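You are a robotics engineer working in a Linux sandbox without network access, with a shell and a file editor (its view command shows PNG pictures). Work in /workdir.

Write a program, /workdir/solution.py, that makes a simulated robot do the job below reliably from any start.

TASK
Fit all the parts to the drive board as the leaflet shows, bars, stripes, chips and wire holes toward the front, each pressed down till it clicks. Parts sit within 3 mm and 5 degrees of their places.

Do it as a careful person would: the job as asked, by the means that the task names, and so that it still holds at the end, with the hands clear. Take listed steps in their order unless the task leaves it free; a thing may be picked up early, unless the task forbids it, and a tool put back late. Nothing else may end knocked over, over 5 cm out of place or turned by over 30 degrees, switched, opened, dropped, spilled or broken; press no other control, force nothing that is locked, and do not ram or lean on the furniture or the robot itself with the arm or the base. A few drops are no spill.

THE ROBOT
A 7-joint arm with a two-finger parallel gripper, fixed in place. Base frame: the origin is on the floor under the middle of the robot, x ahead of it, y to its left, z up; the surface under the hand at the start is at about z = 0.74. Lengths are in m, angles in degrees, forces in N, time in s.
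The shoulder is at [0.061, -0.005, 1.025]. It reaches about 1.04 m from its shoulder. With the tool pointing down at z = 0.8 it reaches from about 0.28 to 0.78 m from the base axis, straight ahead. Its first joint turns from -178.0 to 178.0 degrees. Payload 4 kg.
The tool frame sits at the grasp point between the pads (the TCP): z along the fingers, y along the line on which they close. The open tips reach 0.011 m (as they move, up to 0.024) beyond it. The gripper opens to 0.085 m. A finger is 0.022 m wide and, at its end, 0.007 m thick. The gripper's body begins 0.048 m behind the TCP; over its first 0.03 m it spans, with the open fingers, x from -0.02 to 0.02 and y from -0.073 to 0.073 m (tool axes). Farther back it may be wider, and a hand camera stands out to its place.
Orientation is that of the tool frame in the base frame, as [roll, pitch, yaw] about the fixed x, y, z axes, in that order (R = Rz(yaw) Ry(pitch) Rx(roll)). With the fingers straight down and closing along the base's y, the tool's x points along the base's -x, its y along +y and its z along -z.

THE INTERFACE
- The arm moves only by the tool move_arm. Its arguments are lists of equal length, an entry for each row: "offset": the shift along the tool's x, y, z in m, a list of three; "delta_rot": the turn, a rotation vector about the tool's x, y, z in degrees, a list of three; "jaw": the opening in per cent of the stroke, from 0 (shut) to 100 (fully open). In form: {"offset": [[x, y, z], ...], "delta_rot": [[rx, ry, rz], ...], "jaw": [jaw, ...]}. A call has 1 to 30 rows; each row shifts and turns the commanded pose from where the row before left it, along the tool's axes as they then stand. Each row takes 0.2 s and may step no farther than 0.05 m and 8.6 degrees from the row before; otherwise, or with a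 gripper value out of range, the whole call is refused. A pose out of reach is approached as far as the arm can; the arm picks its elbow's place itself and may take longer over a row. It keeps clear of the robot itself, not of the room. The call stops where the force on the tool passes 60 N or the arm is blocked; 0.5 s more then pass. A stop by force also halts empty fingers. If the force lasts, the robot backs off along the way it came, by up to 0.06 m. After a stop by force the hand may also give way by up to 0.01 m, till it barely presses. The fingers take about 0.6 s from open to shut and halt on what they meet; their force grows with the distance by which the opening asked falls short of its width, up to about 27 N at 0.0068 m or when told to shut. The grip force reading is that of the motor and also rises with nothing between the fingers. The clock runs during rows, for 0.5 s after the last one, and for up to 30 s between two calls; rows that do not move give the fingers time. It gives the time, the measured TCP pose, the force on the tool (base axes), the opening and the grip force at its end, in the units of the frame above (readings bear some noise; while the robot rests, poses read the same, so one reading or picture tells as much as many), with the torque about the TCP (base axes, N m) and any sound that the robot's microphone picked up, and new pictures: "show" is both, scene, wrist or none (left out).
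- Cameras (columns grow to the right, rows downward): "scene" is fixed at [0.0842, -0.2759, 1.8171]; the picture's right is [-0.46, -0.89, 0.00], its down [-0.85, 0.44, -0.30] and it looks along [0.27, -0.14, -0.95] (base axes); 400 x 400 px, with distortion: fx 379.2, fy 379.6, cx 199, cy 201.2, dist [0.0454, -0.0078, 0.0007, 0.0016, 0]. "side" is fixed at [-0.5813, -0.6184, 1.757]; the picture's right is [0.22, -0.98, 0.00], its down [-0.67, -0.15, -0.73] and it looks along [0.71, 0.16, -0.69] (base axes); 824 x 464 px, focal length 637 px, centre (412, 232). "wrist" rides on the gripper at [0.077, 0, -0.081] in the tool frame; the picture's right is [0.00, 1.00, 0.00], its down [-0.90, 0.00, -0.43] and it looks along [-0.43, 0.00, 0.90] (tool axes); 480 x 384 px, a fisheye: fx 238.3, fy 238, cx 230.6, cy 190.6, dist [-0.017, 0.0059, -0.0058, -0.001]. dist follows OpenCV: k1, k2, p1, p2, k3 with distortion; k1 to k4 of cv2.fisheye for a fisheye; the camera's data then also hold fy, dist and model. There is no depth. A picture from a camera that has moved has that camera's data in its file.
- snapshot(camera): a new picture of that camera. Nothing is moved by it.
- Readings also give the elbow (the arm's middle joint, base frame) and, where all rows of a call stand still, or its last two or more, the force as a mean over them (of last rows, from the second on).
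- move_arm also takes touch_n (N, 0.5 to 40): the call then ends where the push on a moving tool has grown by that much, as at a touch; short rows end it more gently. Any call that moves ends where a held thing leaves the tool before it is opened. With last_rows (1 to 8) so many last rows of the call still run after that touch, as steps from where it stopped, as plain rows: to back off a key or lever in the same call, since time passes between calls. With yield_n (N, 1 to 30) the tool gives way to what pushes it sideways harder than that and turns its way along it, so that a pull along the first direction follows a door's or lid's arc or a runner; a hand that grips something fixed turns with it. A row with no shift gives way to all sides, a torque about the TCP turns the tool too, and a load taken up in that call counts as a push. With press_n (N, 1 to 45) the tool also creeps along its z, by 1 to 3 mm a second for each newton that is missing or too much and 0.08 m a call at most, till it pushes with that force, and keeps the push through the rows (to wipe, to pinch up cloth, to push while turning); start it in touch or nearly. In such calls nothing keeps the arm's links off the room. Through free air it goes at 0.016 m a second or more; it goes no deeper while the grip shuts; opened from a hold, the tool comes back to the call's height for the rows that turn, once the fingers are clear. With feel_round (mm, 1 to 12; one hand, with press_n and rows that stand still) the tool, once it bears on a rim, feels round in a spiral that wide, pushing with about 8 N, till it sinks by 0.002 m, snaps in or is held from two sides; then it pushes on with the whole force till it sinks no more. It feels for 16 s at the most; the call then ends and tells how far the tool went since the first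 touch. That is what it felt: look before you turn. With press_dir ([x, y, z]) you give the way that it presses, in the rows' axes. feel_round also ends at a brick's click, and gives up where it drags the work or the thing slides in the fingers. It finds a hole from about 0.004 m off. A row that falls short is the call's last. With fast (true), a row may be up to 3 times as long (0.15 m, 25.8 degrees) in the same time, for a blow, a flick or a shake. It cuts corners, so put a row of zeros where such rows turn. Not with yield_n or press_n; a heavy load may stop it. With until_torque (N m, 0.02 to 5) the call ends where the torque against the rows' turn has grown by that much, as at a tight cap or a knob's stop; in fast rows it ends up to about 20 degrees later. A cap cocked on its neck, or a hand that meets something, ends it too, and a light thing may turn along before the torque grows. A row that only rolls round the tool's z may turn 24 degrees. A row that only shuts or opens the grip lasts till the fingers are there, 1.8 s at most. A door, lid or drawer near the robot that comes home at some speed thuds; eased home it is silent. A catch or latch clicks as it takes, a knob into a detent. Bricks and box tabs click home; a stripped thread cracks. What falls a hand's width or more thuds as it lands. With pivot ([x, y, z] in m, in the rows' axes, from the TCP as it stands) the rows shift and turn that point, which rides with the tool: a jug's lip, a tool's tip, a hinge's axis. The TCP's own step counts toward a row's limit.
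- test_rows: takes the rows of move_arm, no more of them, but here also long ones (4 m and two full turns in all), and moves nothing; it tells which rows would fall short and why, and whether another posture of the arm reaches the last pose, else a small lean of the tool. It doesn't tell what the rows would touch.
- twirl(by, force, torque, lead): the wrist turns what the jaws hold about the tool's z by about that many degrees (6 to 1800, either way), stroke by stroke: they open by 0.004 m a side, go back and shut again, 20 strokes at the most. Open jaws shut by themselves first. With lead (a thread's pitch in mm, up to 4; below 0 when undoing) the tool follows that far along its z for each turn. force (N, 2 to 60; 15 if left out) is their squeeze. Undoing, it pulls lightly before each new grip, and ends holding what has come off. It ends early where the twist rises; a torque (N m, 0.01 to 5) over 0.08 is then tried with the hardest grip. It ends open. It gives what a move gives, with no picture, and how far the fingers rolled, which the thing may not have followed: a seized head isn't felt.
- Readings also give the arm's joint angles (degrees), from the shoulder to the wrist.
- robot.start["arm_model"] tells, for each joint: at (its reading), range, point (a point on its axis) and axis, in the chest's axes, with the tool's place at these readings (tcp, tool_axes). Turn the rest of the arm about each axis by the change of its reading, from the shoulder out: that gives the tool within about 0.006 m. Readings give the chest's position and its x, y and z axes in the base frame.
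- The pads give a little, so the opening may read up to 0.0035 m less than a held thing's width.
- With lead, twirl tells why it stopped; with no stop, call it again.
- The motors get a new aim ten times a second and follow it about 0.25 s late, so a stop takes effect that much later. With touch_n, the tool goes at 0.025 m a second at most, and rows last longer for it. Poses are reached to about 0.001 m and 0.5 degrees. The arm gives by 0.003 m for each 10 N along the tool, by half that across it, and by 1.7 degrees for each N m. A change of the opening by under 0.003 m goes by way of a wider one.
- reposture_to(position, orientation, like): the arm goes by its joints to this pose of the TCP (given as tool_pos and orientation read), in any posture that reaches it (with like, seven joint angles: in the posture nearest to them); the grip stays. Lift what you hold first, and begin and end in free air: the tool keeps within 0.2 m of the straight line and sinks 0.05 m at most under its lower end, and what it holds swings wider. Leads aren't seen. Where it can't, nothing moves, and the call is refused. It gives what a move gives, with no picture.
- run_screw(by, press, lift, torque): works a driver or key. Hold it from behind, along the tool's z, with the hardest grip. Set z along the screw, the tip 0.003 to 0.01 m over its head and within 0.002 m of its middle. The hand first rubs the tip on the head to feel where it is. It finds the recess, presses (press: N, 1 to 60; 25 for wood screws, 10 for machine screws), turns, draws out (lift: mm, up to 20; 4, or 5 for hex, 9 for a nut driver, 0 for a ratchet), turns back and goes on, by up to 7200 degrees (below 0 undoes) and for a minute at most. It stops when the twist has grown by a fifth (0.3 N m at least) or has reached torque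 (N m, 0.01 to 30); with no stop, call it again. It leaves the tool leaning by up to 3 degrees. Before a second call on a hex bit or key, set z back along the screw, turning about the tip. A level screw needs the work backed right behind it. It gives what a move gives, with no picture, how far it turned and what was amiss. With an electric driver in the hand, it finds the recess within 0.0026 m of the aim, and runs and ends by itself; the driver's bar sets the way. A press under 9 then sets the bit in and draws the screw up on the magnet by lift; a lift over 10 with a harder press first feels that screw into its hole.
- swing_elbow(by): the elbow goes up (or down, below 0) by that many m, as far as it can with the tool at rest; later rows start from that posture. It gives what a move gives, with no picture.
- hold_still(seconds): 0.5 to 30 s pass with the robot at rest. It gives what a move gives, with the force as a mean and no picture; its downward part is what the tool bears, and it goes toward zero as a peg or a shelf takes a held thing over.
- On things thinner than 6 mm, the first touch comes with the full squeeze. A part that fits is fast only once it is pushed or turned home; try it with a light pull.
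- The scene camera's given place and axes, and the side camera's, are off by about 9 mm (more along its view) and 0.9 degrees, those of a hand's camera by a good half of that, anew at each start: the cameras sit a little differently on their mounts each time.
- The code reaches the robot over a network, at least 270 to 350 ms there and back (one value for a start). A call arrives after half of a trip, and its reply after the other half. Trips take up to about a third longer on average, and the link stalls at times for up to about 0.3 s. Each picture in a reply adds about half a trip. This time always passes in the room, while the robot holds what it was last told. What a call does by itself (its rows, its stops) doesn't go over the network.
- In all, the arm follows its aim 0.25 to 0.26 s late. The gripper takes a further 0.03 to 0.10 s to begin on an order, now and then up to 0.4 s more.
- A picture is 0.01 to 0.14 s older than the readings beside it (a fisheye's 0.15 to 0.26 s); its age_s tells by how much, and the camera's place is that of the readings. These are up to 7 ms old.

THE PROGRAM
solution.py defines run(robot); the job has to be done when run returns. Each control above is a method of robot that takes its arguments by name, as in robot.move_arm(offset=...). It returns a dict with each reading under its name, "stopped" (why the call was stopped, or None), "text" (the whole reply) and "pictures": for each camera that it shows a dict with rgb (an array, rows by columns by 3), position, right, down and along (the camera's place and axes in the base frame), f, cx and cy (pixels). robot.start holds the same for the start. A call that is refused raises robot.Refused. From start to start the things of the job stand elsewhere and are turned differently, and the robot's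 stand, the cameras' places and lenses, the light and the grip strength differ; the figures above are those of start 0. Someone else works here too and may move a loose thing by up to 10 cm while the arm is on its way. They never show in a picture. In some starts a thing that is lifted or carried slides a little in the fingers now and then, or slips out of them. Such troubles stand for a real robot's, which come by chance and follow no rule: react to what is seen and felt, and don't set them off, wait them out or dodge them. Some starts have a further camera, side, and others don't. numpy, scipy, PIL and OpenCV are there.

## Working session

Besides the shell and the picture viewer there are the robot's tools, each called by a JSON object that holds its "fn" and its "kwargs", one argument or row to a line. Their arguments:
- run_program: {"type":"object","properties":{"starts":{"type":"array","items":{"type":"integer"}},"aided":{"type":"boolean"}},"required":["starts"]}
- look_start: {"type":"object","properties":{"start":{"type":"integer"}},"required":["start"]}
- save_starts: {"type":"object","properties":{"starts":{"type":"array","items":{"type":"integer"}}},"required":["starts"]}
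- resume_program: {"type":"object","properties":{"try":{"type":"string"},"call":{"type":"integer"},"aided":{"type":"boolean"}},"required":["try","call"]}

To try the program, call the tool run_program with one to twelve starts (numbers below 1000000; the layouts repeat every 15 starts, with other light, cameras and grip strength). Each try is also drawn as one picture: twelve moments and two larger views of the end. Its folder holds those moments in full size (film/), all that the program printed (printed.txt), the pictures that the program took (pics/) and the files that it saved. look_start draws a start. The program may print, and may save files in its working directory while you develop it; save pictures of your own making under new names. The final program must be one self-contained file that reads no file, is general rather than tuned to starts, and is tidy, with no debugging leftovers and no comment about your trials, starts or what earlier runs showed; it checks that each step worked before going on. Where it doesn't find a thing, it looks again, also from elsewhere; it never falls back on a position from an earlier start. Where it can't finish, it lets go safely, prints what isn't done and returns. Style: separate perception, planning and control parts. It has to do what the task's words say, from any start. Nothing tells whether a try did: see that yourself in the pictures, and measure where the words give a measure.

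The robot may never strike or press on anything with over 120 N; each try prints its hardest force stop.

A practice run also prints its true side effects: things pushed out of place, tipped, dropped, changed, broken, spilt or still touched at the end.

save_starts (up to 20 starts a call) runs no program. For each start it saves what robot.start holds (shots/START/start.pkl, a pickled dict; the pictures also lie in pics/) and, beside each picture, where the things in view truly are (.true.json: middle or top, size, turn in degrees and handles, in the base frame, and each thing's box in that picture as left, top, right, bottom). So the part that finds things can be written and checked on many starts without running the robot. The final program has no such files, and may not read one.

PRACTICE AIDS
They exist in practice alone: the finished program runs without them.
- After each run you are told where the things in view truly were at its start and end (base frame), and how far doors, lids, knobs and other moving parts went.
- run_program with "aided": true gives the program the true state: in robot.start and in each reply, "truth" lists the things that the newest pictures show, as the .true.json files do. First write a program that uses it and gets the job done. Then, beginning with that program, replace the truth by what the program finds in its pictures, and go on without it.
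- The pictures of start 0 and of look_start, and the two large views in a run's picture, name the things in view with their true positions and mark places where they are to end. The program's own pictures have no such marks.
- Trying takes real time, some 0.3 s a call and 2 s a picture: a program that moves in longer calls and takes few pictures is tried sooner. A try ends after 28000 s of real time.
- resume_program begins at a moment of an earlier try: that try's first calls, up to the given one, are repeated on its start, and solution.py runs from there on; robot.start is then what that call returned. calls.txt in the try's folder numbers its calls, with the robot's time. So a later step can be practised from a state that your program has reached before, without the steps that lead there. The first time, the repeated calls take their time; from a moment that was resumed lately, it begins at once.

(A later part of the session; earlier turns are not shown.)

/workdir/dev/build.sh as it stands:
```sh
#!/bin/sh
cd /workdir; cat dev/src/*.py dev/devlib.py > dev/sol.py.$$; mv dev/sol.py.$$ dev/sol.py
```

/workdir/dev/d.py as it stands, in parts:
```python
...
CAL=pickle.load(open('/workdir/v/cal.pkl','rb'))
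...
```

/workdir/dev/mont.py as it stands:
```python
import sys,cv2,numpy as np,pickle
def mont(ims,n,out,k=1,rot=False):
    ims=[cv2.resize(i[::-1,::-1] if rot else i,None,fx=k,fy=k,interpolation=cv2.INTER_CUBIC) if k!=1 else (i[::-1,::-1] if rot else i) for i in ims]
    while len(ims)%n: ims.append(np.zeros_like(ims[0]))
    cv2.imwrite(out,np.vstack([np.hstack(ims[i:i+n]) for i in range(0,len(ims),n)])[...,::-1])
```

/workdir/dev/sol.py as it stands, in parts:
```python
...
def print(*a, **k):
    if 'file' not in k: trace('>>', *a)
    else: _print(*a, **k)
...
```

{"fn": "run_program", "kwargs": {
  "starts": [1020,1021,1022,1023,1024,1025,1026,1027,1028,1029],
  "aided": true
}}

```text
start 1020: the program ran to its end; ended at 1248 s after 616 calls; force stops 0; side effects: none; picture: runs/036_start1020/film.png
truly, at the start (base frame, m): film capacitor middle [0.183, -0.572, 0.766], turned -72.0 degrees; film capacitor middle [0.365, -0.319, 0.747], turned -63.0 degrees; red fuse middle [0.03, -0.562, 0.744], turned -8.0 degrees; blue fuse middle [0.465, -0.193, 0.744], turned 56.0 degrees; orange fuse middle [0.285, -0.762, 0.744], turned 136.0 degrees; three-way connector middle [0.372, -0.748, 0.752], turned -157.0 degrees; two-way connector middle [0.077, -0.417, 0.752], turned -108.0 degrees; four-way connector middle [0.351, -0.381, 0.76], turned -135.0 degrees; cube relay middle [0.713, -0.093, 0.756], turned 113.0 degrees; cube relay middle [0.268, -0.54, 0.751], turned -34.0 degrees; cube relay middle [0.786, -0.26, 0.756], turned 73.0 degrees; red card middle [0.283, -0.623, 0.774], turned -135.0 degrees; purple card middle [0.638, -0.243, 0.774], turned -135.0 degrees; ring inductor middle [0.321, -0.373, 0.759], turned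 50.0 degrees; power module middle [0.718, -0.159, 0.753], turned -44.0 degrees; round capacitor middle [0.552, -0.104, 0.764], turned 15.0 degrees
truly, at the end (base frame, m): film capacitor middle [0.41, -0.45, 0.783], turned -135.0 degrees; film capacitor middle [0.379, -0.481, 0.783], turned 45.0 degrees; red fuse middle [0.372, -0.412, 0.784], turned -135.0 degrees; blue fuse middle [0.428, -0.232, 0.744], turned 27.0 degrees; orange fuse middle [0.285, -0.762, 0.744], turned 136.0 degrees; three-way connector middle [0.372, -0.748, 0.752], turned -157.0 degrees; two-way connector middle [0.077, -0.417, 0.752], turned -108.0 degrees; four-way connector middle [0.351, -0.381, 0.76], turned -135.0 degrees; cube relay middle [0.713, -0.093, 0.756], turned 113.0 degrees; cube relay middle [0.273, -0.539, 0.751], turned -31.0 degrees; cube relay middle [0.786, -0.26, 0.756], turned 73.0 degrees; red card middle [0.551, -0.246, 0.798], turned 135.0 degrees; purple card middle [0.64, -0.243, 0.774], turned -135.0 degrees; ring inductor middle [0.321, -0.373, 0.759], turned 50.0 degrees; power module middle [0.718, -0.159, 0.753], turned -44.0 degrees; round capacitor middle [0.562, -0.155, 0.752], turned -25.0 degrees
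Setback: the film capacitor does not go into its socket.
Setback: the blue fuse is not where it was.
Setback: the blue fuse is not where it was.
Setback: the blue fuse is not where it was.
Stopped: no blue fuse is to be found.
Not fitted: blue fuse, orange fuse, 3-way connector, 2-way connector, 4-way connector, relay, relay, relay, red card, purple card, ring inductor, power module, heat sink, round capacitor, round capacitor, transformer.
tilts at the end [1, 1, 0, 88, 88, 0, 0, 0, 0, 90, 0, 7, 0, 0, 0, 90]

start 1021: the program ran to its end; ended at 2240 s after 1303 calls; force stops 0; side effects: none; picture: runs/036_start1021/film.png
truly, at the start (base frame, m): film capacitor middle [0.182, -0.505, 0.747], turned -85.0 degrees; film capacitor middle [0.486, -0.162, 0.747], turned -25.0 degrees; red fuse middle [0.354, -0.237, 0.744], turned 164.0 degrees; blue fuse middle [0.633, 0.021, 0.744], turned 97.0 degrees; orange fuse middle [0.223, -0.406, 0.744], turned 19.0 degrees; three-way connector middle [0.288, -0.262, 0.752], turned -136.0 degrees; two-way connector middle [0.379, -0.753, 0.752], turned 163.0 degrees; four-way connector middle [0.604, -0.289, 0.756], turned 56.0 degrees; cube relay middle [0.563, -0.253, 0.756], turned 8.0 degrees; cube relay middle [0.542, -0.481, 0.756], turned 53.0 degrees; cube relay middle [0.648, -0.368, 0.756], turned -179.0 degrees; red card middle [0.316, -0.598, 0.774], turned -134.0 degrees; purple card middle [0.674, -0.207, 0.774], turned -135.0 degrees; ring inductor middle [0.85, -0.218, 0.759], turned -45.0 degrees; power module middle [0.471, -0.199, 0.753], turned 138.0 degrees; round capacitor middle [0.724, -0.317, 0.764], turned 122.0 degrees
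truly, at the end (base frame, m): film capacitor middle [0.446, -0.414, 0.784], turned 45.0 degrees; film capacitor middle [0.414, -0.446, 0.783], turned 45.0 degrees; red fuse middle [0.407, -0.376, 0.784], turned -135.0 degrees; blue fuse middle [0.378, -0.406, 0.784], turned -135.0 degrees; orange fuse middle [0.348, -0.435, 0.784], turned 45.0 degrees; three-way connector middle [0.498, -0.286, 0.78], turned -135.0 degrees; two-way connector middle [0.471, -0.312, 0.78], turned -134.0 degrees; four-way connector middle [0.441, -0.342, 0.78], turned -135.0 degrees; cube relay middle [0.475, -0.379, 0.783], turned -135.0 degrees; cube relay middle [0.503, -0.351, 0.783], turned -135.0 degrees; cube relay middle [0.532, -0.322, 0.783], turned -135.0 degrees; red card middle [0.39, -0.486, 0.791], turned -135.0 degrees; purple card middle [0.369, -0.464, 0.791], turned -135.0 degrees; ring inductor middle [0.526, -0.407, 0.786], turned 45.0 degrees; power module middle [0.425, -0.513, 0.78], turned -135.0 degrees; round capacitor middle [0.461, -0.472, 0.791], turned -135.0 degrees
Setback: the film capacitor is not where it was.
All parts are fitted.
tilts at the end [3, 0, 0, 0, 0, 0, 0, 0, 0, 0, 0, 1, 0, 0, 0, 0]

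start 1022: the program ran to its end; ended at 2697 s after 1540 calls; force stops 0; side effects: none; picture: runs/036_start1022/film.png
truly, at the start (base frame, m): film capacitor middle [0.357, -0.548, 0.75], turned 145.0 degrees; film capacitor middle [0.467, -0.201, 0.747], turned -101.0 degrees; red fuse middle [0.32, -0.726, 0.744], turned 117.0 degrees; blue fuse middle [0.521, -0.159, 0.744], turned 172.0 degrees; orange fuse middle [0.09, -0.545, 0.744], turned 61.0 degrees; three-way connector middle [0.338, -0.267, 0.752], turned 125.0 degrees; two-way connector middle [0.279, -0.411, 0.752], turned -140.0 degrees; four-way connector middle [0.377, -0.24, 0.752], turned -69.0 degrees; cube relay middle [0.423, -0.26, 0.756], turned 142.0 degrees; cube relay middle [0.318, -0.781, 0.756], turned 45.0 degrees; cube relay middle [0.783, -0.322, 0.751], turned 50.0 degrees; red card middle [0.319, -0.588, 0.774], turned -135.0 degrees; purple card middle [0.681, -0.224, 0.774], turned -133.0 degrees; ring inductor middle [0.728, -0.078, 0.759], turned 146.0 degrees; power module middle [0.592, -0.086, 0.753], turned -96.0 degrees; round capacitor middle [0.537, -0.216, 0.764], turned -43.0 degrees
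truly, at the end (base frame, m): film capacitor middle [0.446, -0.414, 0.784], turned 45.0 degrees; film capacitor middle [0.414, -0.446, 0.783], turned 45.0 degrees; red fuse middle [0.407, -0.376, 0.784], turned -135.0 degrees; blue fuse middle [0.378, -0.406, 0.784], turned 45.0 degrees; orange fuse middle [0.348, -0.436, 0.784], turned 45.0 degrees; three-way connector middle [0.498, -0.286, 0.78], turned -136.0 degrees; two-way connector middle [0.471, -0.312, 0.78], turned -135.0 degrees; four-way connector middle [0.441, -0.342, 0.78], turned -135.0 degrees; cube relay middle [0.532, -0.322, 0.783], turned -135.0 degrees; cube relay middle [0.503, -0.351, 0.783], turned -135.0 degrees; cube relay middle [0.475, -0.379, 0.783], turned -135.0 degrees; red card middle [0.39, -0.486, 0.791], turned -135.0 degrees; purple card middle [0.368, -0.465, 0.791], turned -135.0 degrees; ring inductor middle [0.526, -0.407, 0.786], turned -135.0 degrees; power module middle [0.425, -0.513, 0.78], turned -135.0 degrees; round capacitor middle [0.491, -0.442, 0.791], turned -135.0 degrees
Setback: the 2-way connector is not where it was.
All parts are fitted.
tilts at the end [5, 0, 0, 0, 0, 0, 0, 0, 0, 0, 0, 0, 0, 0, 0, 0]

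start 1023: the program ran to its end; ended at 2643 s after 1508 calls; force stops 0; side effects: none; picture: runs/036_start1023/film.png
truly, at the start (base frame, m): film capacitor middle [0.415, -0.255, 0.747], turned 34.0 degrees; film capacitor middle [0.588, -0.107, 0.747], turned -125.0 degrees; red fuse middle [0.153, -0.513, 0.744], turned 61.0 degrees; blue fuse middle [0.564, -0.003, 0.744], turned -170.0 degrees; orange fuse middle [0.425, -0.495, 0.744], turned -156.0 degrees; three-way connector middle [0.266, -0.697, 0.752], turned 40.0 degrees; two-way connector middle [0.363, -0.282, 0.752], turned -106.0 degrees; four-way connector middle [0.863, -0.303, 0.752], turned 171.0 degrees; cube relay middle [0.511, -0.182, 0.756], turned 36.0 degrees; cube relay middle [0.221, -0.429, 0.756], turned 23.0 degrees; cube relay middle [0.869, -0.087, 0.756], turned 147.0 degrees; red card middle [0.394, -0.542, 0.774], turned -138.0 degrees; purple card middle [0.75, -0.146, 0.774], turned -138.0 degrees; ring inductor middle [0.783, 0.003, 0.759], turned 82.0 degrees; power module middle [0.792, -0.192, 0.763], turned -138.0 degrees; round capacitor middle [0.667, -0.212, 0.764], turned -61.0 degrees
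truly, at the end (base frame, m): film capacitor middle [0.485, -0.375, 0.783], turned -135.0 degrees; film capacitor middle [0.516, -0.344, 0.783], turned 45.0 degrees; red fuse middle [0.478, -0.306, 0.784], turned -135.0 degrees; blue fuse middle [0.448, -0.335, 0.784], turned -135.0 degrees; orange fuse middle [0.419, -0.365, 0.784], turned 45.0 degrees; three-way connector middle [0.568, -0.215, 0.78], turned -135.0 degrees; two-way connector middle [0.542, -0.242, 0.78], turned -135.0 degrees; four-way connector middle [0.512, -0.272, 0.78], turned -135.0 degrees; cube relay middle [0.602, -0.252, 0.783], turned -135.0 degrees; cube relay middle [0.574, -0.28, 0.783], turned -135.0 degrees; cube relay middle [0.546, -0.308, 0.783], turned -135.0 degrees; red card middle [0.461, -0.416, 0.791], turned -135.0 degrees; purple card middle [0.439, -0.394, 0.791], turned -135.0 degrees; ring inductor middle [0.597, -0.336, 0.786], turned 45.0 degrees; power module middle [0.496, -0.442, 0.78], turned -135.0 degrees; round capacitor middle [0.562, -0.371, 0.791], turned -135.0 degrees
Setback: the fingers missed the orange fuse.
Setback: the fingers missed the orange fuse.
All parts are fitted.
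tilts at the end [0, 0, 0, 0, 0, 0, 0, 0, 1, 0, 0, 0, 1, 0, 0, 1]

start 1024: the program ran to its end; ended at 2616 s after 1473 calls; force stops 0; side effects: none; picture: runs/036_start1024/film.png
truly, at the start (base frame, m): film capacitor middle [0.087, -0.621, 0.747], turned -135.0 degrees; film capacitor middle [0.583, -0.452, 0.747], turned -99.0 degrees; red fuse middle [0.444, -0.607, 0.744], turned 119.0 degrees; blue fuse middle [0.823, -0.383, 0.744], turned -179.0 degrees; orange fuse middle [0.141, -0.48, 0.744], turned -111.0 degrees; three-way connector middle [0.336, -0.362, 0.752], turned -135.0 degrees; two-way connector middle [0.535, -0.507, 0.752], turned 58.0 degrees; four-way connector middle [0.31, -0.327, 0.752], turned -42.0 degrees; cube relay middle [0.523, -0.117, 0.756], turned -9.0 degrees; cube relay middle [0.367, -0.731, 0.751], turned 87.0 degrees; cube relay middle [0.738, -0.166, 0.756], turned -142.0 degrees; red card middle [0.283, -0.623, 0.774], turned -135.0 degrees; purple card middle [0.638, -0.243, 0.774], turned -135.0 degrees; ring inductor middle [0.506, -0.181, 0.759], turned -40.0 degrees; power module middle [0.519, -0.277, 0.753], turned -135.0 degrees; round capacitor middle [0.706, -0.351, 0.764], turned 90.0 degrees
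truly, at the end (base frame, m): film capacitor middle [0.411, -0.449, 0.784], turned -135.0 degrees; film capacitor middle [0.379, -0.481, 0.783], turned -135.0 degrees; red fuse middle [0.372, -0.412, 0.784], turned -135.0 degrees; blue fuse middle [0.342, -0.441, 0.784], turned 45.0 degrees; orange fuse middle [0.313, -0.471, 0.784], turned -135.0 degrees; three-way connector middle [0.463, -0.321, 0.78], turned -135.0 degrees; two-way connector middle [0.435, -0.348, 0.78], turned -135.0 degrees; four-way connector middle [0.406, -0.378, 0.78], turned -135.0 degrees; cube relay middle [0.496, -0.358, 0.783], turned -135.0 degrees; cube relay middle [0.44, -0.414, 0.783], turned -135.0 degrees; cube relay middle [0.468, -0.386, 0.783], turned -135.0 degrees; red card middle [0.355, -0.522, 0.791], turned -135.0 degrees; purple card middle [0.333, -0.5, 0.791], turned -135.0 degrees; ring inductor middle [0.491, -0.443, 0.786], turned 45.0 degrees; power module middle [0.389, -0.548, 0.78], turned -135.0 degrees; round capacitor middle [0.456, -0.477, 0.791], turned -134.0 degrees
All parts are fitted.
tilts at the end [5, 0, 0, 0, 0, 0, 0, 0, 1, 0, 0, 0, 1, 0, 0, 0]

start 1025: the program ran to its end; ended at 2710 s after 1505 calls; force stops 0; side effects: none; picture: runs/036_start1025/film.png
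truly, at the start (base frame, m): film capacitor middle [0.336, -0.533, 0.751], turned 88.0 degrees; film capacitor middle [0.5, -0.199, 0.755], turned 31.0 degrees; red fuse middle [0.427, -0.578, 0.747], turned 51.0 degrees; blue fuse middle [0.409, -0.249, 0.744], turned 170.0 degrees; orange fuse middle [0.376, -0.774, 0.744], turned 36.0 degrees; three-way connector middle [0.135, -0.502, 0.752], turned -119.0 degrees; two-way connector middle [0.26, -0.403, 0.752], turned -146.0 degrees; four-way connector middle [0.366, -0.285, 0.752], turned -156.0 degrees; cube relay middle [0.502, -0.153, 0.756], turned -119.0 degrees; cube relay middle [0.504, -0.542, 0.751], turned -152.0 degrees; cube relay middle [0.588, -0.282, 0.751], turned -31.0 degrees; red card middle [0.319, -0.588, 0.774], turned -135.0 degrees; purple card middle [0.674, -0.207, 0.774], turned -135.0 degrees; ring inductor middle [0.462, -0.189, 0.759], turned -150.0 degrees; power module middle [0.576, -0.091, 0.753], turned -151.0 degrees; round capacitor middle [0.71, -0.081, 0.764], turned 137.0 degrees
truly, at the end (base frame, m): film capacitor middle [0.414, -0.445, 0.783], turned 45.0 degrees; film capacitor middle [0.445, -0.415, 0.783], turned -135.0 degrees; red fuse middle [0.407, -0.376, 0.784], turned -135.0 degrees; blue fuse middle [0.378, -0.406, 0.784], turned 45.0 degrees; orange fuse middle [0.348, -0.435, 0.784], turned 45.0 degrees; three-way connector middle [0.498, -0.286, 0.78], turned -135.0 degrees; two-way connector middle [0.471, -0.313, 0.78], turned -135.0 degrees; four-way connector middle [0.441, -0.342, 0.78], turned -135.0 degrees; cube relay middle [0.532, -0.322, 0.783], turned -135.0 degrees; cube relay middle [0.475, -0.379, 0.783], turned -135.0 degrees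; cube relay middle [0.504, -0.351, 0.783], turned -135.0 degrees; red card middle [0.39, -0.486, 0.791], turned -135.0 degrees; purple card middle [0.368, -0.465, 0.791], turned -135.0 degrees; ring inductor middle [0.526, -0.407, 0.786], turned 45.0 degrees; power module middle [0.425, -0.513, 0.78], turned -135.0 degrees; round capacitor middle [0.461, -0.472, 0.791], turned -135.0 degrees
Setback: the orange fuse slipped out of the fingers.
Setback: the orange fuse has slid too far in the fingers.
Setback: the orange fuse has slid too far in the fingers.
All parts are fitted.
tilts at the end [0, 1, 0, 0, 0, 0, 0, 0, 1, 0, 1, 0, 0, 0, 0, 0]

start 1026: the program ran to its end; ended at 2716 s after 1537 calls; force stops 0; side effects: none; picture: runs/036_start1026/film.png
truly, at the start (base frame, m): film capacitor middle [0.42, -0.495, 0.756], turned 107.0 degrees; film capacitor middle [0.683, 0.006, 0.747], turned 99.0 degrees; red fuse middle [0.435, -0.75, 0.744], turned -171.0 degrees; blue fuse middle [0.926, -0.264, 0.744], turned 121.0 degrees; orange fuse middle [0.466, -0.253, 0.751], turned 146.0 degrees; three-way connector middle [0.229, -0.385, 0.752], turned 1.0 degrees; two-way connector middle [0.394, -0.45, 0.752], turned 45.0 degrees; four-way connector middle [0.42, -0.237, 0.752], turned -163.0 degrees; cube relay middle [0.545, -0.11, 0.756], turned -44.0 degrees; cube relay middle [0.399, -0.69, 0.756], turned -145.0 degrees; cube relay middle [0.643, -0.036, 0.756], turned 158.0 degrees; red card middle [0.379, -0.526, 0.774], turned -135.0 degrees; purple card middle [0.739, -0.128, 0.774], turned -135.0 degrees; ring inductor middle [0.624, -0.444, 0.749], turned -88.0 degrees; power module middle [0.844, -0.051, 0.753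], turned -4.0 degrees; round capacitor middle [0.723, -0.284, 0.764], turned -60.0 degrees
truly, at the end (base frame, m): film capacitor middle [0.517, -0.343, 0.783], turned 45.0 degrees; film capacitor middle [0.485, -0.375, 0.783], turned 45.0 degrees; red fuse middle [0.478, -0.305, 0.784], turned -135.0 degrees; blue fuse middle [0.448, -0.335, 0.784], turned -135.0 degrees; orange fuse middle [0.419, -0.365, 0.784], turned -135.0 degrees; three-way connector middle [0.568, -0.215, 0.78], turned -135.0 degrees; two-way connector middle [0.542, -0.242, 0.78], turned -135.0 degrees; four-way connector middle [0.512, -0.271, 0.78], turned -135.0 degrees; cube relay middle [0.574, -0.28, 0.783], turned -135.0 degrees; cube relay middle [0.546, -0.308, 0.783], turned -135.0 degrees; cube relay middle [0.602, -0.252, 0.783], turned -135.0 degrees; red card middle [0.461, -0.416, 0.791], turned -135.0 degrees; purple card middle [0.439, -0.394, 0.791], turned -135.0 degrees; ring inductor middle [0.597, -0.337, 0.786], turned -135.0 degrees; power module middle [0.496, -0.442, 0.78], turned -135.0 degrees; round capacitor middle [0.532, -0.402, 0.791], turned -134.0 degrees
Setback: the ring inductor does not go into its socket.
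All parts are fitted.
tilts at the end [3, 0, 0, 0, 0, 0, 0, 0, 0, 0, 0, 0, 1, 1, 0, 0]

start 1027: the program ran to its end; ended at 2650 s after 1567 calls; force stops 0; side effects: none; picture: runs/036_start1027/film.png
truly, at the start (base frame, m): film capacitor middle [0.556, -0.28, 0.747], turned 75.0 degrees; film capacitor middle [0.692, 0.269, 0.747], turned -110.0 degrees; red fuse middle [0.659, 0.027, 0.747], turned 90.0 degrees; blue fuse middle [0.361, 0.53, 0.744], turned 139.0 degrees; orange fuse middle [0.325, -0.141, 0.744], turned -133.0 degrees; three-way connector middle [0.395, 0.071, 0.752], turned -40.0 degrees; two-way connector middle [0.44, 0.181, 0.752], turned 89.0 degrees; four-way connector middle [0.592, 0.587, 0.752], turned 62.0 degrees; cube relay middle [0.444, 0.325, 0.751], turned 138.0 degrees; cube relay middle [0.443, -0.123, 0.756], turned -134.0 degrees; cube relay middle [0.735, 0.389, 0.756], turned 85.0 degrees; red card middle [0.599, -0.084, 0.774], turned -88.0 degrees; purple card middle [0.573, 0.43, 0.774], turned -90.0 degrees; ring inductor middle [0.523, 0.58, 0.759], turned -58.0 degrees; power module middle [0.444, 0.39, 0.753], turned -12.0 degrees; round capacitor middle [0.652, 0.551, 0.764], turned 51.0 degrees
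truly, at the end (base frame, m): film capacitor middle [0.558, 0.079, 0.783], turned -90.0 degrees; film capacitor middle [0.558, 0.123, 0.783], turned 90.0 degrees; red fuse middle [0.504, 0.122, 0.784], turned -90.0 degrees; blue fuse middle [0.504, 0.08, 0.784], turned -90.0 degrees; orange fuse middle [0.504, 0.038, 0.784], turned -90.0 degrees; three-way connector middle [0.504, 0.25, 0.78], turned -90.0 degrees; two-way connector middle [0.504, 0.212, 0.78], turned -90.0 degrees; four-way connector middle [0.504, 0.17, 0.78], turned -90.0 degrees; cube relay middle [0.554, 0.168, 0.783], turned -90.0 degrees; cube relay middle [0.554, 0.248, 0.783], turned -90.0 degrees; cube relay middle [0.554, 0.208, 0.783], turned -90.0 degrees; red card middle [0.57, 0.032, 0.791], turned -90.0 degrees; purple card middle [0.539, 0.032, 0.791], turned -90.0 degrees; ring inductor middle [0.61, 0.184, 0.786], turned 90.0 degrees; power module middle [0.613, 0.038, 0.78], turned -90.0 degrees; round capacitor middle [0.61, 0.092, 0.791], turned -91.0 degrees
Setback: the film capacitor slipped out of the fingers.
Setback: the fingers missed the film capacitor.
Setback: the orange fuse slipped out of the fingers.
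All parts are fitted.
tilts at the end [0, 3, 0, 0, 0, 0, 0, 0, 1, 1, 0, 1, 1, 0, 0, 0]

start 1028: the program ran to its end; ended at 2416 s after 1399 calls; force stops 0; side effects: none; picture: runs/036_start1028/film.png
truly, at the start (base frame, m): film capacitor middle [0.107, -0.659, 0.747], turned -70.0 degrees; film capacitor middle [0.75, -0.296, 0.747], turned -134.0 degrees; red fuse middle [0.266, -0.349, 0.744], turned -40.0 degrees; blue fuse middle [0.915, -0.245, 0.744], turned 170.0 degrees; orange fuse middle [0.419, -0.637, 0.744], turned -19.0 degrees; three-way connector middle [0.102, -0.431, 0.752], turned 97.0 degrees; two-way connector middle [0.55, -0.518, 0.752], turned -145.0 degrees; four-way connector middle [0.609, -0.458, 0.752], turned 114.0 degrees; cube relay middle [0.568, -0.132, 0.756], turned -116.0 degrees; cube relay middle [0.09, -0.607, 0.756], turned -17.0 degrees; cube relay middle [0.394, -0.268, 0.756], turned 93.0 degrees; red card middle [0.313, -0.555, 0.774], turned -134.0 degrees; purple card middle [0.674, -0.207, 0.774], turned -135.0 degrees; ring inductor middle [0.622, -0.036, 0.759], turned -133.0 degrees; power module middle [0.687, -0.064, 0.753], turned 29.0 degrees; round capacitor middle [0.496, -0.17, 0.764], turned 108.0 degrees
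truly, at the end (base frame, m): film capacitor middle [0.414, -0.445, 0.783], turned 45.0 degrees; film capacitor middle [0.446, -0.414, 0.783], turned 45.0 degrees; red fuse middle [0.407, -0.376, 0.784], turned -135.0 degrees; blue fuse middle [0.377, -0.406, 0.784], turned -135.0 degrees; orange fuse middle [0.348, -0.436, 0.784], turned 45.0 degrees; three-way connector middle [0.498, -0.286, 0.78], turned -135.0 degrees; two-way connector middle [0.471, -0.312, 0.78], turned -135.0 degrees; four-way connector middle [0.441, -0.342, 0.78], turned -135.0 degrees; cube relay middle [0.475, -0.379, 0.783], turned -135.0 degrees; cube relay middle [0.532, -0.322, 0.783], turned -135.0 degrees; cube relay middle [0.503, -0.351, 0.783], turned -135.0 degrees; red card middle [0.39, -0.486, 0.791], turned -135.0 degrees; purple card middle [0.368, -0.465, 0.791], turned -135.0 degrees; ring inductor middle [0.526, -0.407, 0.787], turned -135.0 degrees; power module middle [0.425, -0.513, 0.78], turned -135.0 degrees; round capacitor middle [0.491, -0.442, 0.791], turned -136.0 degrees
All parts are fitted.
tilts at the end [0, 2, 0, 0, 0, 0, 0, 0, 0, 0, 1, 0, 0, 1, 0, 0]

start 1029: the program ran to its end; ended at 2373 s after 1372 calls; force stops 0; side effects: none; picture: runs/036_start1029/film.png
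truly, at the start (base frame, m): film capacitor middle [0.466, -0.088, 0.747], turned 37.0 degrees; film capacitor middle [0.474, 0.386, 0.747], turned 10.0 degrees; red fuse middle [0.436, -0.327, 0.744], turned 108.0 degrees; blue fuse middle [0.751, 0.33, 0.744], turned 145.0 degrees; orange fuse middle [0.605, -0.396, 0.744], turned 64.0 degrees; three-way connector middle [0.514, -0.014, 0.76], turned -4.0 degrees; two-way connector middle [0.497, -0.097, 0.749], turned 16.0 degrees; four-way connector middle [0.476, 0.305, 0.752], turned -78.0 degrees; cube relay middle [0.698, 0.477, 0.756], turned 83.0 degrees; cube relay middle [0.614, -0.144, 0.751], turned -173.0 degrees; cube relay middle [0.47, 0.184, 0.756], turned 169.0 degrees; red card middle [0.648, -0.19, 0.774], turned -89.0 degrees; purple card middle [0.623, 0.33, 0.774], turned -90.0 degrees; ring inductor middle [0.53, 0.226, 0.759], turned -25.0 degrees; power module middle [0.771, 0.392, 0.753], turned 63.0 degrees; round capacitor middle [0.589, 0.216, 0.758], turned -28.0 degrees
truly, at the end (base frame, m): film capacitor middle [0.608, -0.022, 0.783], turned -90.0 degrees; film capacitor middle [0.608, 0.023, 0.783], turned 90.0 degrees; red fuse middle [0.554, 0.022, 0.784], turned -90.0 degrees; blue fuse middle [0.554, -0.02, 0.784], turned -90.0 degrees; orange fuse middle [0.554, -0.062, 0.784], turned -90.0 degrees; three-way connector middle [0.554, 0.15, 0.78], turned -90.0 degrees; two-way connector middle [0.554, 0.112, 0.78], turned -91.0 degrees; four-way connector middle [0.554, 0.07, 0.78], turned -90.0 degrees; cube relay middle [0.604, 0.108, 0.783], turned -90.0 degrees; cube relay middle [0.604, 0.068, 0.783], turned -90.0 degrees; cube relay middle [0.604, 0.148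, 0.783], turned -90.0 degrees; red card middle [0.62, -0.068, 0.791], turned -90.0 degrees; purple card middle [0.589, -0.068, 0.791], turned -90.0 degrees; ring inductor middle [0.66, 0.084, 0.786], turned -90.0 degrees; power module middle [0.663, -0.062, 0.78], turned -90.0 degrees; round capacitor middle [0.66, 0.036, 0.791], turned -89.0 degrees
Setback: the red fuse is not where it was.
All parts are fitted.
tilts at the end [1, 1, 0, 0, 0, 0, 0, 0, 0, 1, 0, 0, 1, 0, 0, 1]
```

```bash
cd /workdir; cp /tmp/final_E.py solution.py; python3 - <<'E'
import glob,collections
R=sorted(glob.glob('/workdir/runs/036_start*'))
D=collections.defaultdict(list)
for r in R:
    for l in open(r+'/tilts.txt'):
        f=l.strip().split(';'); D[f[0]].append((r[-4:],*f[1:]))
for k,v in D.items():
    print('%-16s'%k,' '.join('%s>%s%s'%(x[1][0] if x[1]=='None' else x[1],x[2][0] if x[2]=='None' else x[2],'!'*(x[3]=='True')+'P'*(x[4]!='0')) for x in v))
print()
for k,v in D.items():
    for x in v:
        if (x[1]!='None' and int(x[1])>=3) or (x[2]!='None' and int(x[2])>=3) or x[3]=='True' or x[4]!='0': print(k,x)
E
```

```text
film capacitor   1>1 1>1 1>0 1>0 1>0 0>0 1>0 1>0 1>0 1>0 0>0 0>0 0>0 1>0 0>0 1>0 1>0 0>0 0>0 0>1
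red fuse         0>0 0>0 1>0 0>0 0>0 1>0 1>0 1>0 0>0 0>0
blue fuse        1>0 0>0 1>0 1>0 0>0 1>0 0>0 0>0 0>0
orange fuse      0>0 0>0 0>0 0>0 0>0 0>0 1>0 0>0 1>0
3-way connector  0>0 0>0 0>0 1>0 0>0 3>0 0>0 0>0 0>0
2-way connector  0>0 1>0 0>0 0>0 0>0 1>0 0>0 0>0 2>0
4-way connector  0>0 0>0 0>0 2>0 0>0 1>0 3>0 0>0 0>0
relay            1>0 0>0 0>0 0>0 1>0 0>0 1>1 0>0 2>0 1>1 0>0 0>0 0>0 1>0 2>0 0>0 0>0 1>0 0>0 1>0 1>1 0>0 0>1 0>0 1>0 0>0 3>1
red card         0>1 0>0 0>0 0>0 0>0 0>0 2>1 1>0 0>0
purple card      0>0 0>0 0>1 0>1 0>0 0>1 0>1 0>0 0>1
ring inductor    1>0 0>0 1>0 0>0 0>0 0>1 2>0 0>1 0>0
power module     1>0 0>0 1>0 1>0 2>0 1>0 0>0 0>0 0>0
heat sink        N>N N>N N>N N>N N>N N>N N>N N>N N>N
round capacitor  N>N 1>0 0>0 N>N 0>1 N>N 0>0 N>N N>N 0>0 N>N 0>0 N>N 0>0 0>0 N>N 0>0 N>N
transformer      N>N N>N N>N N>N N>N N>N N>N N>N N>N

3-way connector ('1026', '3', '0', 'False', '0', '3', '1.0', '0.9', '3.3')
4-way connector ('1027', '3', '0', 'False', '0', '23', '1.5', '2.1', '2.7')
relay ('1029', '3', '1', 'False', '0', '38', '0.1', '1.0', '0.8')
```

```bash
cd /workdir; cmp solution.py /tmp/final_E.py && echo "solution.py = validated build"; cat > dev/r13.py <<'E'
from d import *
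from multiprocessing import Pool
RUN=sys.argv[1]; STARTS=[int(a) for a in sys.argv[2:]]
def one(s):
    F=sorted(glob.glob('/workdir/runs/%s_start%d/pics/*_wrist.json'%(RUN,s)),key=lambda f:int(os.path.basename(f).split('_')[0]))
    B=CAL[s%15][0]; out=[]
    T=glob.glob('/workdir/runs/%s_start%d/pics/*true*'%(RUN,s))
    return '%d: %d pics, %d true files'%(s,len(F),len(T))
for s in STARTS: print(one(s))
E
cd dev; python3 r13.py 036 1020 1022 1024; cd ..; sed -n 1440,1528p solution.py; sed -n 1644,1786p solution.py; sed -n 2366,2456p solution.py
```

```text
solution.py = validated build
1020: 119 pics, 0 true files
1022: 201 pics, 0 true files
1024: 192 pics, 0 true files
def find_parts(kinds, views, things, terrain):
    """Sightings of as many of the kinds as the views show, the most telling colours first."""
    colours = sorted({each for kind in kinds for each in (kind.material, kind.lid) if each})
    spots = colour_spots(views, things, terrain, colours)
    found = []
    for material in sorted({kind.material for kind in kinds}, key=SEARCH_ORDER.index):
        wanted = [kind for kind in kinds if kind.material == material]
        known = things + [(each.kind.shape, each.pose) for each in found]
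        places, fits = [], []
        for colour in filter(None, (material, wanted[0].lid)):
            places += [spot for spot in spots[colour] if not any(each.holds(spot) for each in found)][:len(wanted) + 3]
        for place in places:
            near = best_views(views, place, known, 4)
            if not any(each.holds(place) for each, _ in fits if each.colour > 0.55 and each.edges > 0.7):
                worth = 1 / (8 + sum(np.linalg.norm(view.eye - place) ** -2 for view in near))
                sightings = [fit_part(kind, near, place, known, terrain) for kind in dict.fromkeys(wanted)]
                fits += [(each, each.score * each.edges * worth) for each in sightings if each and each.credible]
        for sighting, merit in sorted(fits, key=lambda fit: -fit[1]):
            if merit > 4 and sighting.kind in wanted and not any(each.holds(sighting.middle) for each in found):
                wanted.remove(sighting.kind)
                found.append(sighting)
    return found


@dataclass
class Scene:
    """What is known to be where."""
    board: np.ndarray
    trays: dict = field(default_factory=dict)
    tall: list = field(default_factory=list)
    bare: np.ndarray = None
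    loose: list = field(default_factory=list)
    fitted: list = field(default_factory=list)
    ground: Terrain = None

    def __post_init__(self):
        if self.ground is None:
            guesses = [(UNCHARTED, self.board)]
            self.ground = Terrain(self.board).adding(self.furniture + guesses)

    @property
    def furniture(self):
        return [(BOARD, self.board), *[(TRAYS[side], pose) for side, pose in self.trays.items()], *self.tall]

    def parts(self, without=()):
        return ([(seat.kind.shape, self.board @ seat.pose) for seat in self.fitted]
                + [(part.kind.shape, part.pose) for part in self.loose if part not in without])

    def things(self, without=()):
        return self.furniture + self.parts(without)

    def terrain(self, without=()):
        return self.ground.adding(self.parts(without))

    def empty_seats(self):
        return [seat for seat in LEAFLET_ORDER if seat not in self.fitted]

    def loose_of(self, kind):
        return [part for part in self.loose if part.kind is kind]

    def unseen(self):
        """The kind of each part that is neither fitted nor known to lie anywhere."""
        kinds = [seat.kind for seat in self.empty_seats()]
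        for part in self.loose:
            kinds.remove(part.kind)
        return kinds

    def avoid(self, point):
        """Takes the bench round a point for not bare."""
        grid = carry(self.board, plane_grid(*MAP_HALF, MAP_CELL))
        self.bare &= np.linalg.norm((grid - point)[..., :2], axis=-1) > 0.06

    def map_furniture(self, views):
        for view in views:
            balance(view, self.board, self.furniture)
        self.trays, self.tall = locate_trays(views, self.board), locate_tall_things(views, self.board)
        for view in views:
            balance(view, self.board, self.furniture)
        self.ground = Terrain(self.board).adding(self.furniture)
        bench = material_map(views, self.board, "bench", 0).max(0).filled(0) > 0.5
        self.bare = ndimage.binary_erosion(ndimage.binary_closing(bench, iterations=8), iterations=12)


# =============================================================================
# Planning: the arm's postures
# =============================================================================

DOWN = np.diag([-1.0, 1.0, -1.0]) @ turn(Z, 180)

def hand_points(opening):
    """Points on the fingers, on the rest of the gripper, and on the camera and the wrist."""
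    solids = hand_shape(opening).solids
    slim = [solids[index] for index in (0, 1, 2, 7)]
    fingers, gripper = Shape(slim, spacing=4), Shape([solid for solid in solids if solid not in slim], spacing=14)
    return [np.float32(np.vstack(points)) for points in (
        (fingers.corners, fingers.edges[0]), (gripper.corners, gripper.edges[0]), (WRIST.corners, WRIST.edges[0]))]


def contact(points, areas, pads):
    """For pads (side, depth) that close along -y: where each meets the points; the patch's area, middle and radius."""
    outside = np.maximum(np.abs(points[:, 0] - pads[:, :1]) - PAD_HALF, points[:, 2] - pads[:, 1:])
    level = np.where(outside < 1.5 * MM, points[:, 1], -1).max(1)
    under = (outside < -0.7 * MM) & (points[:, 2] - pads[:, 1:] > -0.035) & (points[:, 1] > level[:, None] - 0.4 * MM)
    weights = under * areas
    area = weights.sum(1) + 1e-12
    middle = weights @ points[:, ::2] / area[:, None]
    spread = weights @ np.sum(points[:, ::2] ** 2, 1) / area - np.sum(middle ** 2, 1)
    return level, area, middle, np.sqrt(np.maximum(spread, 1e-12))


@functools.lru_cache
def skin(shape):
    """Close points on the shape's faces, with their normals and areas."""
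    return shape.surface(1.1 * MM)[:3]


class Grasps:
    """Ways of holding a kind of part: tool poses in its frame, with widths and weaknesses.

    Each comes with its lever: how strongly a push along the pins would twist the part in
    the fingers. Rough grasps may pinch edges and pins; they only serve to shift a part.
    """

    PADS = np.array(list(itertools.product(range(-16, 17, 4), np.arange(-12, 16, 1.5)))) * MM

    def __init__(self, kind, directions, rough=False):
        self.kind, self.rough = kind, rough
        rows = [row for closing, approach in directions
                for row in self.along(np.stack([np.cross(closing, approach), closing, approach], 1))]
        rows += [row for up, _ in kind.rests if kind.lies_flat(up) and not rough for row in self.by_edges(up)]
        self.poses, self.widths, self.weaknesses, self.levers = map(np.array, zip(*rows))
        self.families = np.unique(self.poses[:, :3, :3].round(3) + 0.0, axis=0, return_inverse=True)[1].ravel()

    def along(self, axes):
        """The useful grasps with the tool's axes as given, and with the tool turned half round."""
        points, normals, areas = skin(self.kind.shape)
        points, facing, sides = (points - self.kind.hub) @ axes, normals @ axes[:, 1], []
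        for side in (1, -1):
            near = side * facing > 0.3
            bearing = areas * (self.rough | (side * facing > 0.98))
            sides.append(contact(points[near] * (1, side, 1), bearing[near], self.PADS))
        level, area, middle, radius = map(np.array, zip(*sides))
        skew, off_centre = np.linalg.norm([middle[0] - middle[1], middle.mean(0)], axis=-1)
        if self.rough:
            radius = radius.max(0) + MM
            weakness = 3 * MM / radius + 3 * MM ** 2 / area.min(0) + (skew / (radius + 0.2 * level.sum(0))) ** 2
            weakness += 0.2 * (off_centre / radius) ** 2
        else:
            radius = radius.min(0)
            weakness = 4 * MM / radius + 25 * MM ** 2 / area.min(0) + (skew ** 2 + 0.1 * off_centre ** 2) / radius ** 2
        weakness += np.abs(self.PADS[:, 0]) / 0.06
        deepest = np.where(weakness < 7, weakness, np.inf).reshape(9, -1)
        better = deepest < np.minimum.accumulate(np.c_[np.full(9, np.inf), deepest[:, :-1]], 1) - 0.05
        rows = []
        for index in np.flatnonzero(better):
            (side, depth), width = self.PADS[index], level[:, index].sum()
            origin = self.kind.hub + axes @ (side, level[0, index] - width / 2, depth - finger_reach(width))
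            centre = self.kind.hub + axes[:, ::2] @ middle[:, index].mean(0)
            lever = abs(centre @ np.cross(axes[:, 1], Z)) / radius[index]
            rows += [(frame(axes * flip, origin), round(width, 3), weakness[index], lever) for flip in (1, (-1, -1, 1))]
        return rows

    def by_edges(self, up):
        """For a card that lies flat: leaning grasps of its side edges, with the pads' corners near the ground."""
        corners = self.kind.shape.corners
        width, lengthwise = np.ptp(corners[:, 0]), np.sign(up[1]) * np.cross(X, up)
        for lean, level, height in itertools.product(np.radians([37.5, 45, 52.5]), range(18, 36, 4), (1.2, 2.4)):
            approach = -np.cos(lean) * up - np.sin(lean) * lengthwise
            across = np.sin(lean) * up - np.cos(lean) * lengthwise
            corner = level * MM * lengthwise + ((corners @ up).min() + height * MM) * up
            origin = corner + PAD_HALF * across - finger_reach(width) * approach
            for closing in (X, -X):
                axes = np.stack([np.cross(closing, approach), closing, approach], 1)
                yield frame(axes, origin), round(width, 3), 5 + level / 10 + height / 2, 1.0


@functools.lru_cache
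def firm_grasps(kind):
    """Grasps across two flat faces."""
    axes = turns(Z, np.arange(0, 180, 15)) @ X if kind is CAN else (X, Y)
    return Grasps(kind, [(closing, approach) for closing in axes
                         for approach in turns(closing, np.arange(0, 360, 7.5)) @ Z])


def rough_grasps(part):
    """Level pinches from all sides of the part as it lies."""
    back = part.pose[:3, :3].T
    return Grasps(part.kind, [(back @ closing, back @ approach) for closing in turns(Z, np.arange(0, 180, 7.5)) @ X
                              for approach in turns(closing, np.arange(-60, 61, 15)) @ -Z], rough=True)


def fingers_fit(terrain, tools, width, gap, margin):
    """Whether the fingers have room to come along the tool's axis with a gap to the part, and to close."""
    closed, opened = hand_points(width)[0], hand_points(round(width + 2 * gap, 3))[0]
    fits = np.ones(len(tools), bool)
    for points in (closed[:16], closed, opened, opened - 0.012 * Z):
        fits[fits] = terrain.lowest(tools[fits], points, margin) > 0.9 * MM
    return fits


def room_costs(terrain, tools, width):
    """What the lack of room round the hand costs at each tool pose (infinity: none), and the gap to open by."""
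    costs, gaps = np.full(len(tools), np.inf), np.zeros(len(tools))
    _, gripper, wrist = hand_points(round(width + 2 * ROOM[0][0], 3))
    index = np.arange(len(tools))
    for gap, margin, cost in ROOM:
        fits = fingers_fit(terrain, tools[index], width, gap, margin)
        clear = index[fits]
        clear = clear[terrain.lowest(tools[clear], wrist, 14) > 8 * MM]
        clear = clear[terrain.lowest(tools[clear], gripper, 6) > 5 * MM]
        costs[clear], gaps[clear] = cost, gap
        index = index[~fits]
    return costs, gaps


def grasp_costs(grasps, pose, terrain, kinematics):
    """What each grasp costs with the part at the pose (infinity: impossible), and the gap to open by."""
    costs, gaps = np.full(len(grasps.poses), np.inf), np.zeros(len(grasps.poses))
    _, skew, down = (pose[2, :3] @ grasps.poses[:, :3, :3]).T
    lean = np.degrees(np.arccos(np.clip(-down, -1, 1)))
    index = np.flatnonzero((lean < STEEPEST_LEAN) & (np.abs(skew) < 0.8))
    _, first, family = np.unique(grasps.families[index], return_index=True, return_inverse=True)
    strain = np.full(len(costs), np.inf)
    tools = pose @ grasps.poses[index[first]]
    strain[index] = np.maximum(kinematics.strains(tools), kinematics.strains(frame(None, 0.06 * Z) @ tools))[family]
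    for width in np.unique(grasps.widths[index]):
        index = np.flatnonzero(np.isfinite(strain) & (grasps.widths == width))
        costs[index], gaps[index] = room_costs(terrain, pose @ grasps.poses[index], width)
    return costs + 0.6 * strain + 0.7 * (lean / 60) ** 2 + 3 * skew ** 2, gaps


@dataclass
        self.update_parts(views)
        if self.scene.unseen():
            self.update_parts(views + self.sweep(*SURVEYS[1]))

    def update_parts(self, views):
        """Forgets the parts that the views show to be gone, and adds those that were missing."""
        scene = self.scene
        for part in list(scene.loose):
            things = scene.things(without=[part])
            near = [view for view in views if np.linalg.norm(view.eye - part.middle) < 0.32]
            near = near and best_views(near, part.middle, things, 2)
            if near and not any(agreement(part.kind, part.pose, view, things).recognised for view in near):
                scene.loose.remove(part)
        missing = scene.unseen()
        if missing and views:
            scene.loose += find_parts(missing, views, scene.things(), scene.terrain())

    def look_round(self, point):
        """Brings the knowledge of the parts near a point up to date."""
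        views = []
        for _ in range(3):
            views += self.look_at(np.array([*point[:2], BENCH + 0.02]), 0.23, views)
        self.update_parts(views)

    def search(self, part):
        """Looks round the place where a part has gone missing."""
        if part in self.scene.loose:
            self.scene.loose.remove(part)
        self.look_round(part.middle)

    def candidates(self, kind):
        """The loose parts of a kind; the bench is searched, each time from nearer, if none is known."""
        for nearness, (distance, places) in itertools.product((1, 0.75), SURVEYS):
            if not self.scene.loose_of(kind):
                self.update_parts(self.sweep(nearness * distance, places))
        if not self.scene.loose_of(kind):
            raise DeadEnd(f"no {kind.name} is to be found")
        return self.scene.loose_of(kind)

    def refit(self, part, views):
        """Updates a part from close views, the newest last."""
        if not views:
            raise Setback(f"the camera can't get at the {part.kind.name}")
        sighting = track(part, views, self.scene.things(without=[part]), self.scene.terrain(without=[part]))
        if sighting is None:
            self.search(part)
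            raise Setback(f"the {part.kind.name} is not where it was")
        if sighting.recognised:
            vars(part).update(vars(sighting))
        return sighting

    def inspect(self, part):
        """Close views of a part, till its pose is beyond doubt."""
        views = []
        for _ in range(5):
            views += self.look_at(part.middle, CLOSE, views, part, part.telling_side * bool(views))
            if self.refit(part, views).certain and len(views) > 1:
                break
        return views

    # Taking a part

    def reach_for(self, transfer, views):
        """Brings the open fingers round the part, after a last look from just above it.

        Beside a card that lies flat they feel for the ground.
        """
        arm, part = self.arm, transfer.part
        planned = part.pose @ transfer.grasp
        self.failed_grasps.append(planned)
        self.travel(planned @ frame(None, -STANDOFF * Z), planned, min(transfer.width + 2 * transfer.pick_gap, STROKE))
        views.append(self.look())
        self.refit(part, views)
        tool = part.pose @ transfer.grasp
        distance, angle = apart(planned, tool)
        if distance > 3 * MM or angle > 6:
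            self.failed_grasps.pop()
            raise Setback(f"the {part.kind.name} lies otherwise than it seemed")
        arm.steer(tool @ frame(None, -0.036 * Z), 0.006)
        for depth, step in ((0.02, 0.005), (0.008, 0.004), (0, 0.002)):
            if not arm.steer(tool @ frame(None, -depth * Z), step, touch_n=3):
                break
        if apart(tool, arm.pose)[0] > 3.5 * MM:
            self.withdraw()
            self.look_round(part.middle)
            raise Setback(f"a finger touched something on the way to the {part.kind.name}")
        if part.kind.lies_flat(part.pose[2, :3]) and not arm.stopped:
            arm.shift(-0.004 * Z, 0.001, touch_n=2)
        if arm.stopped:
            arm.shift(0.8 * MM * Z, 0.002)
```

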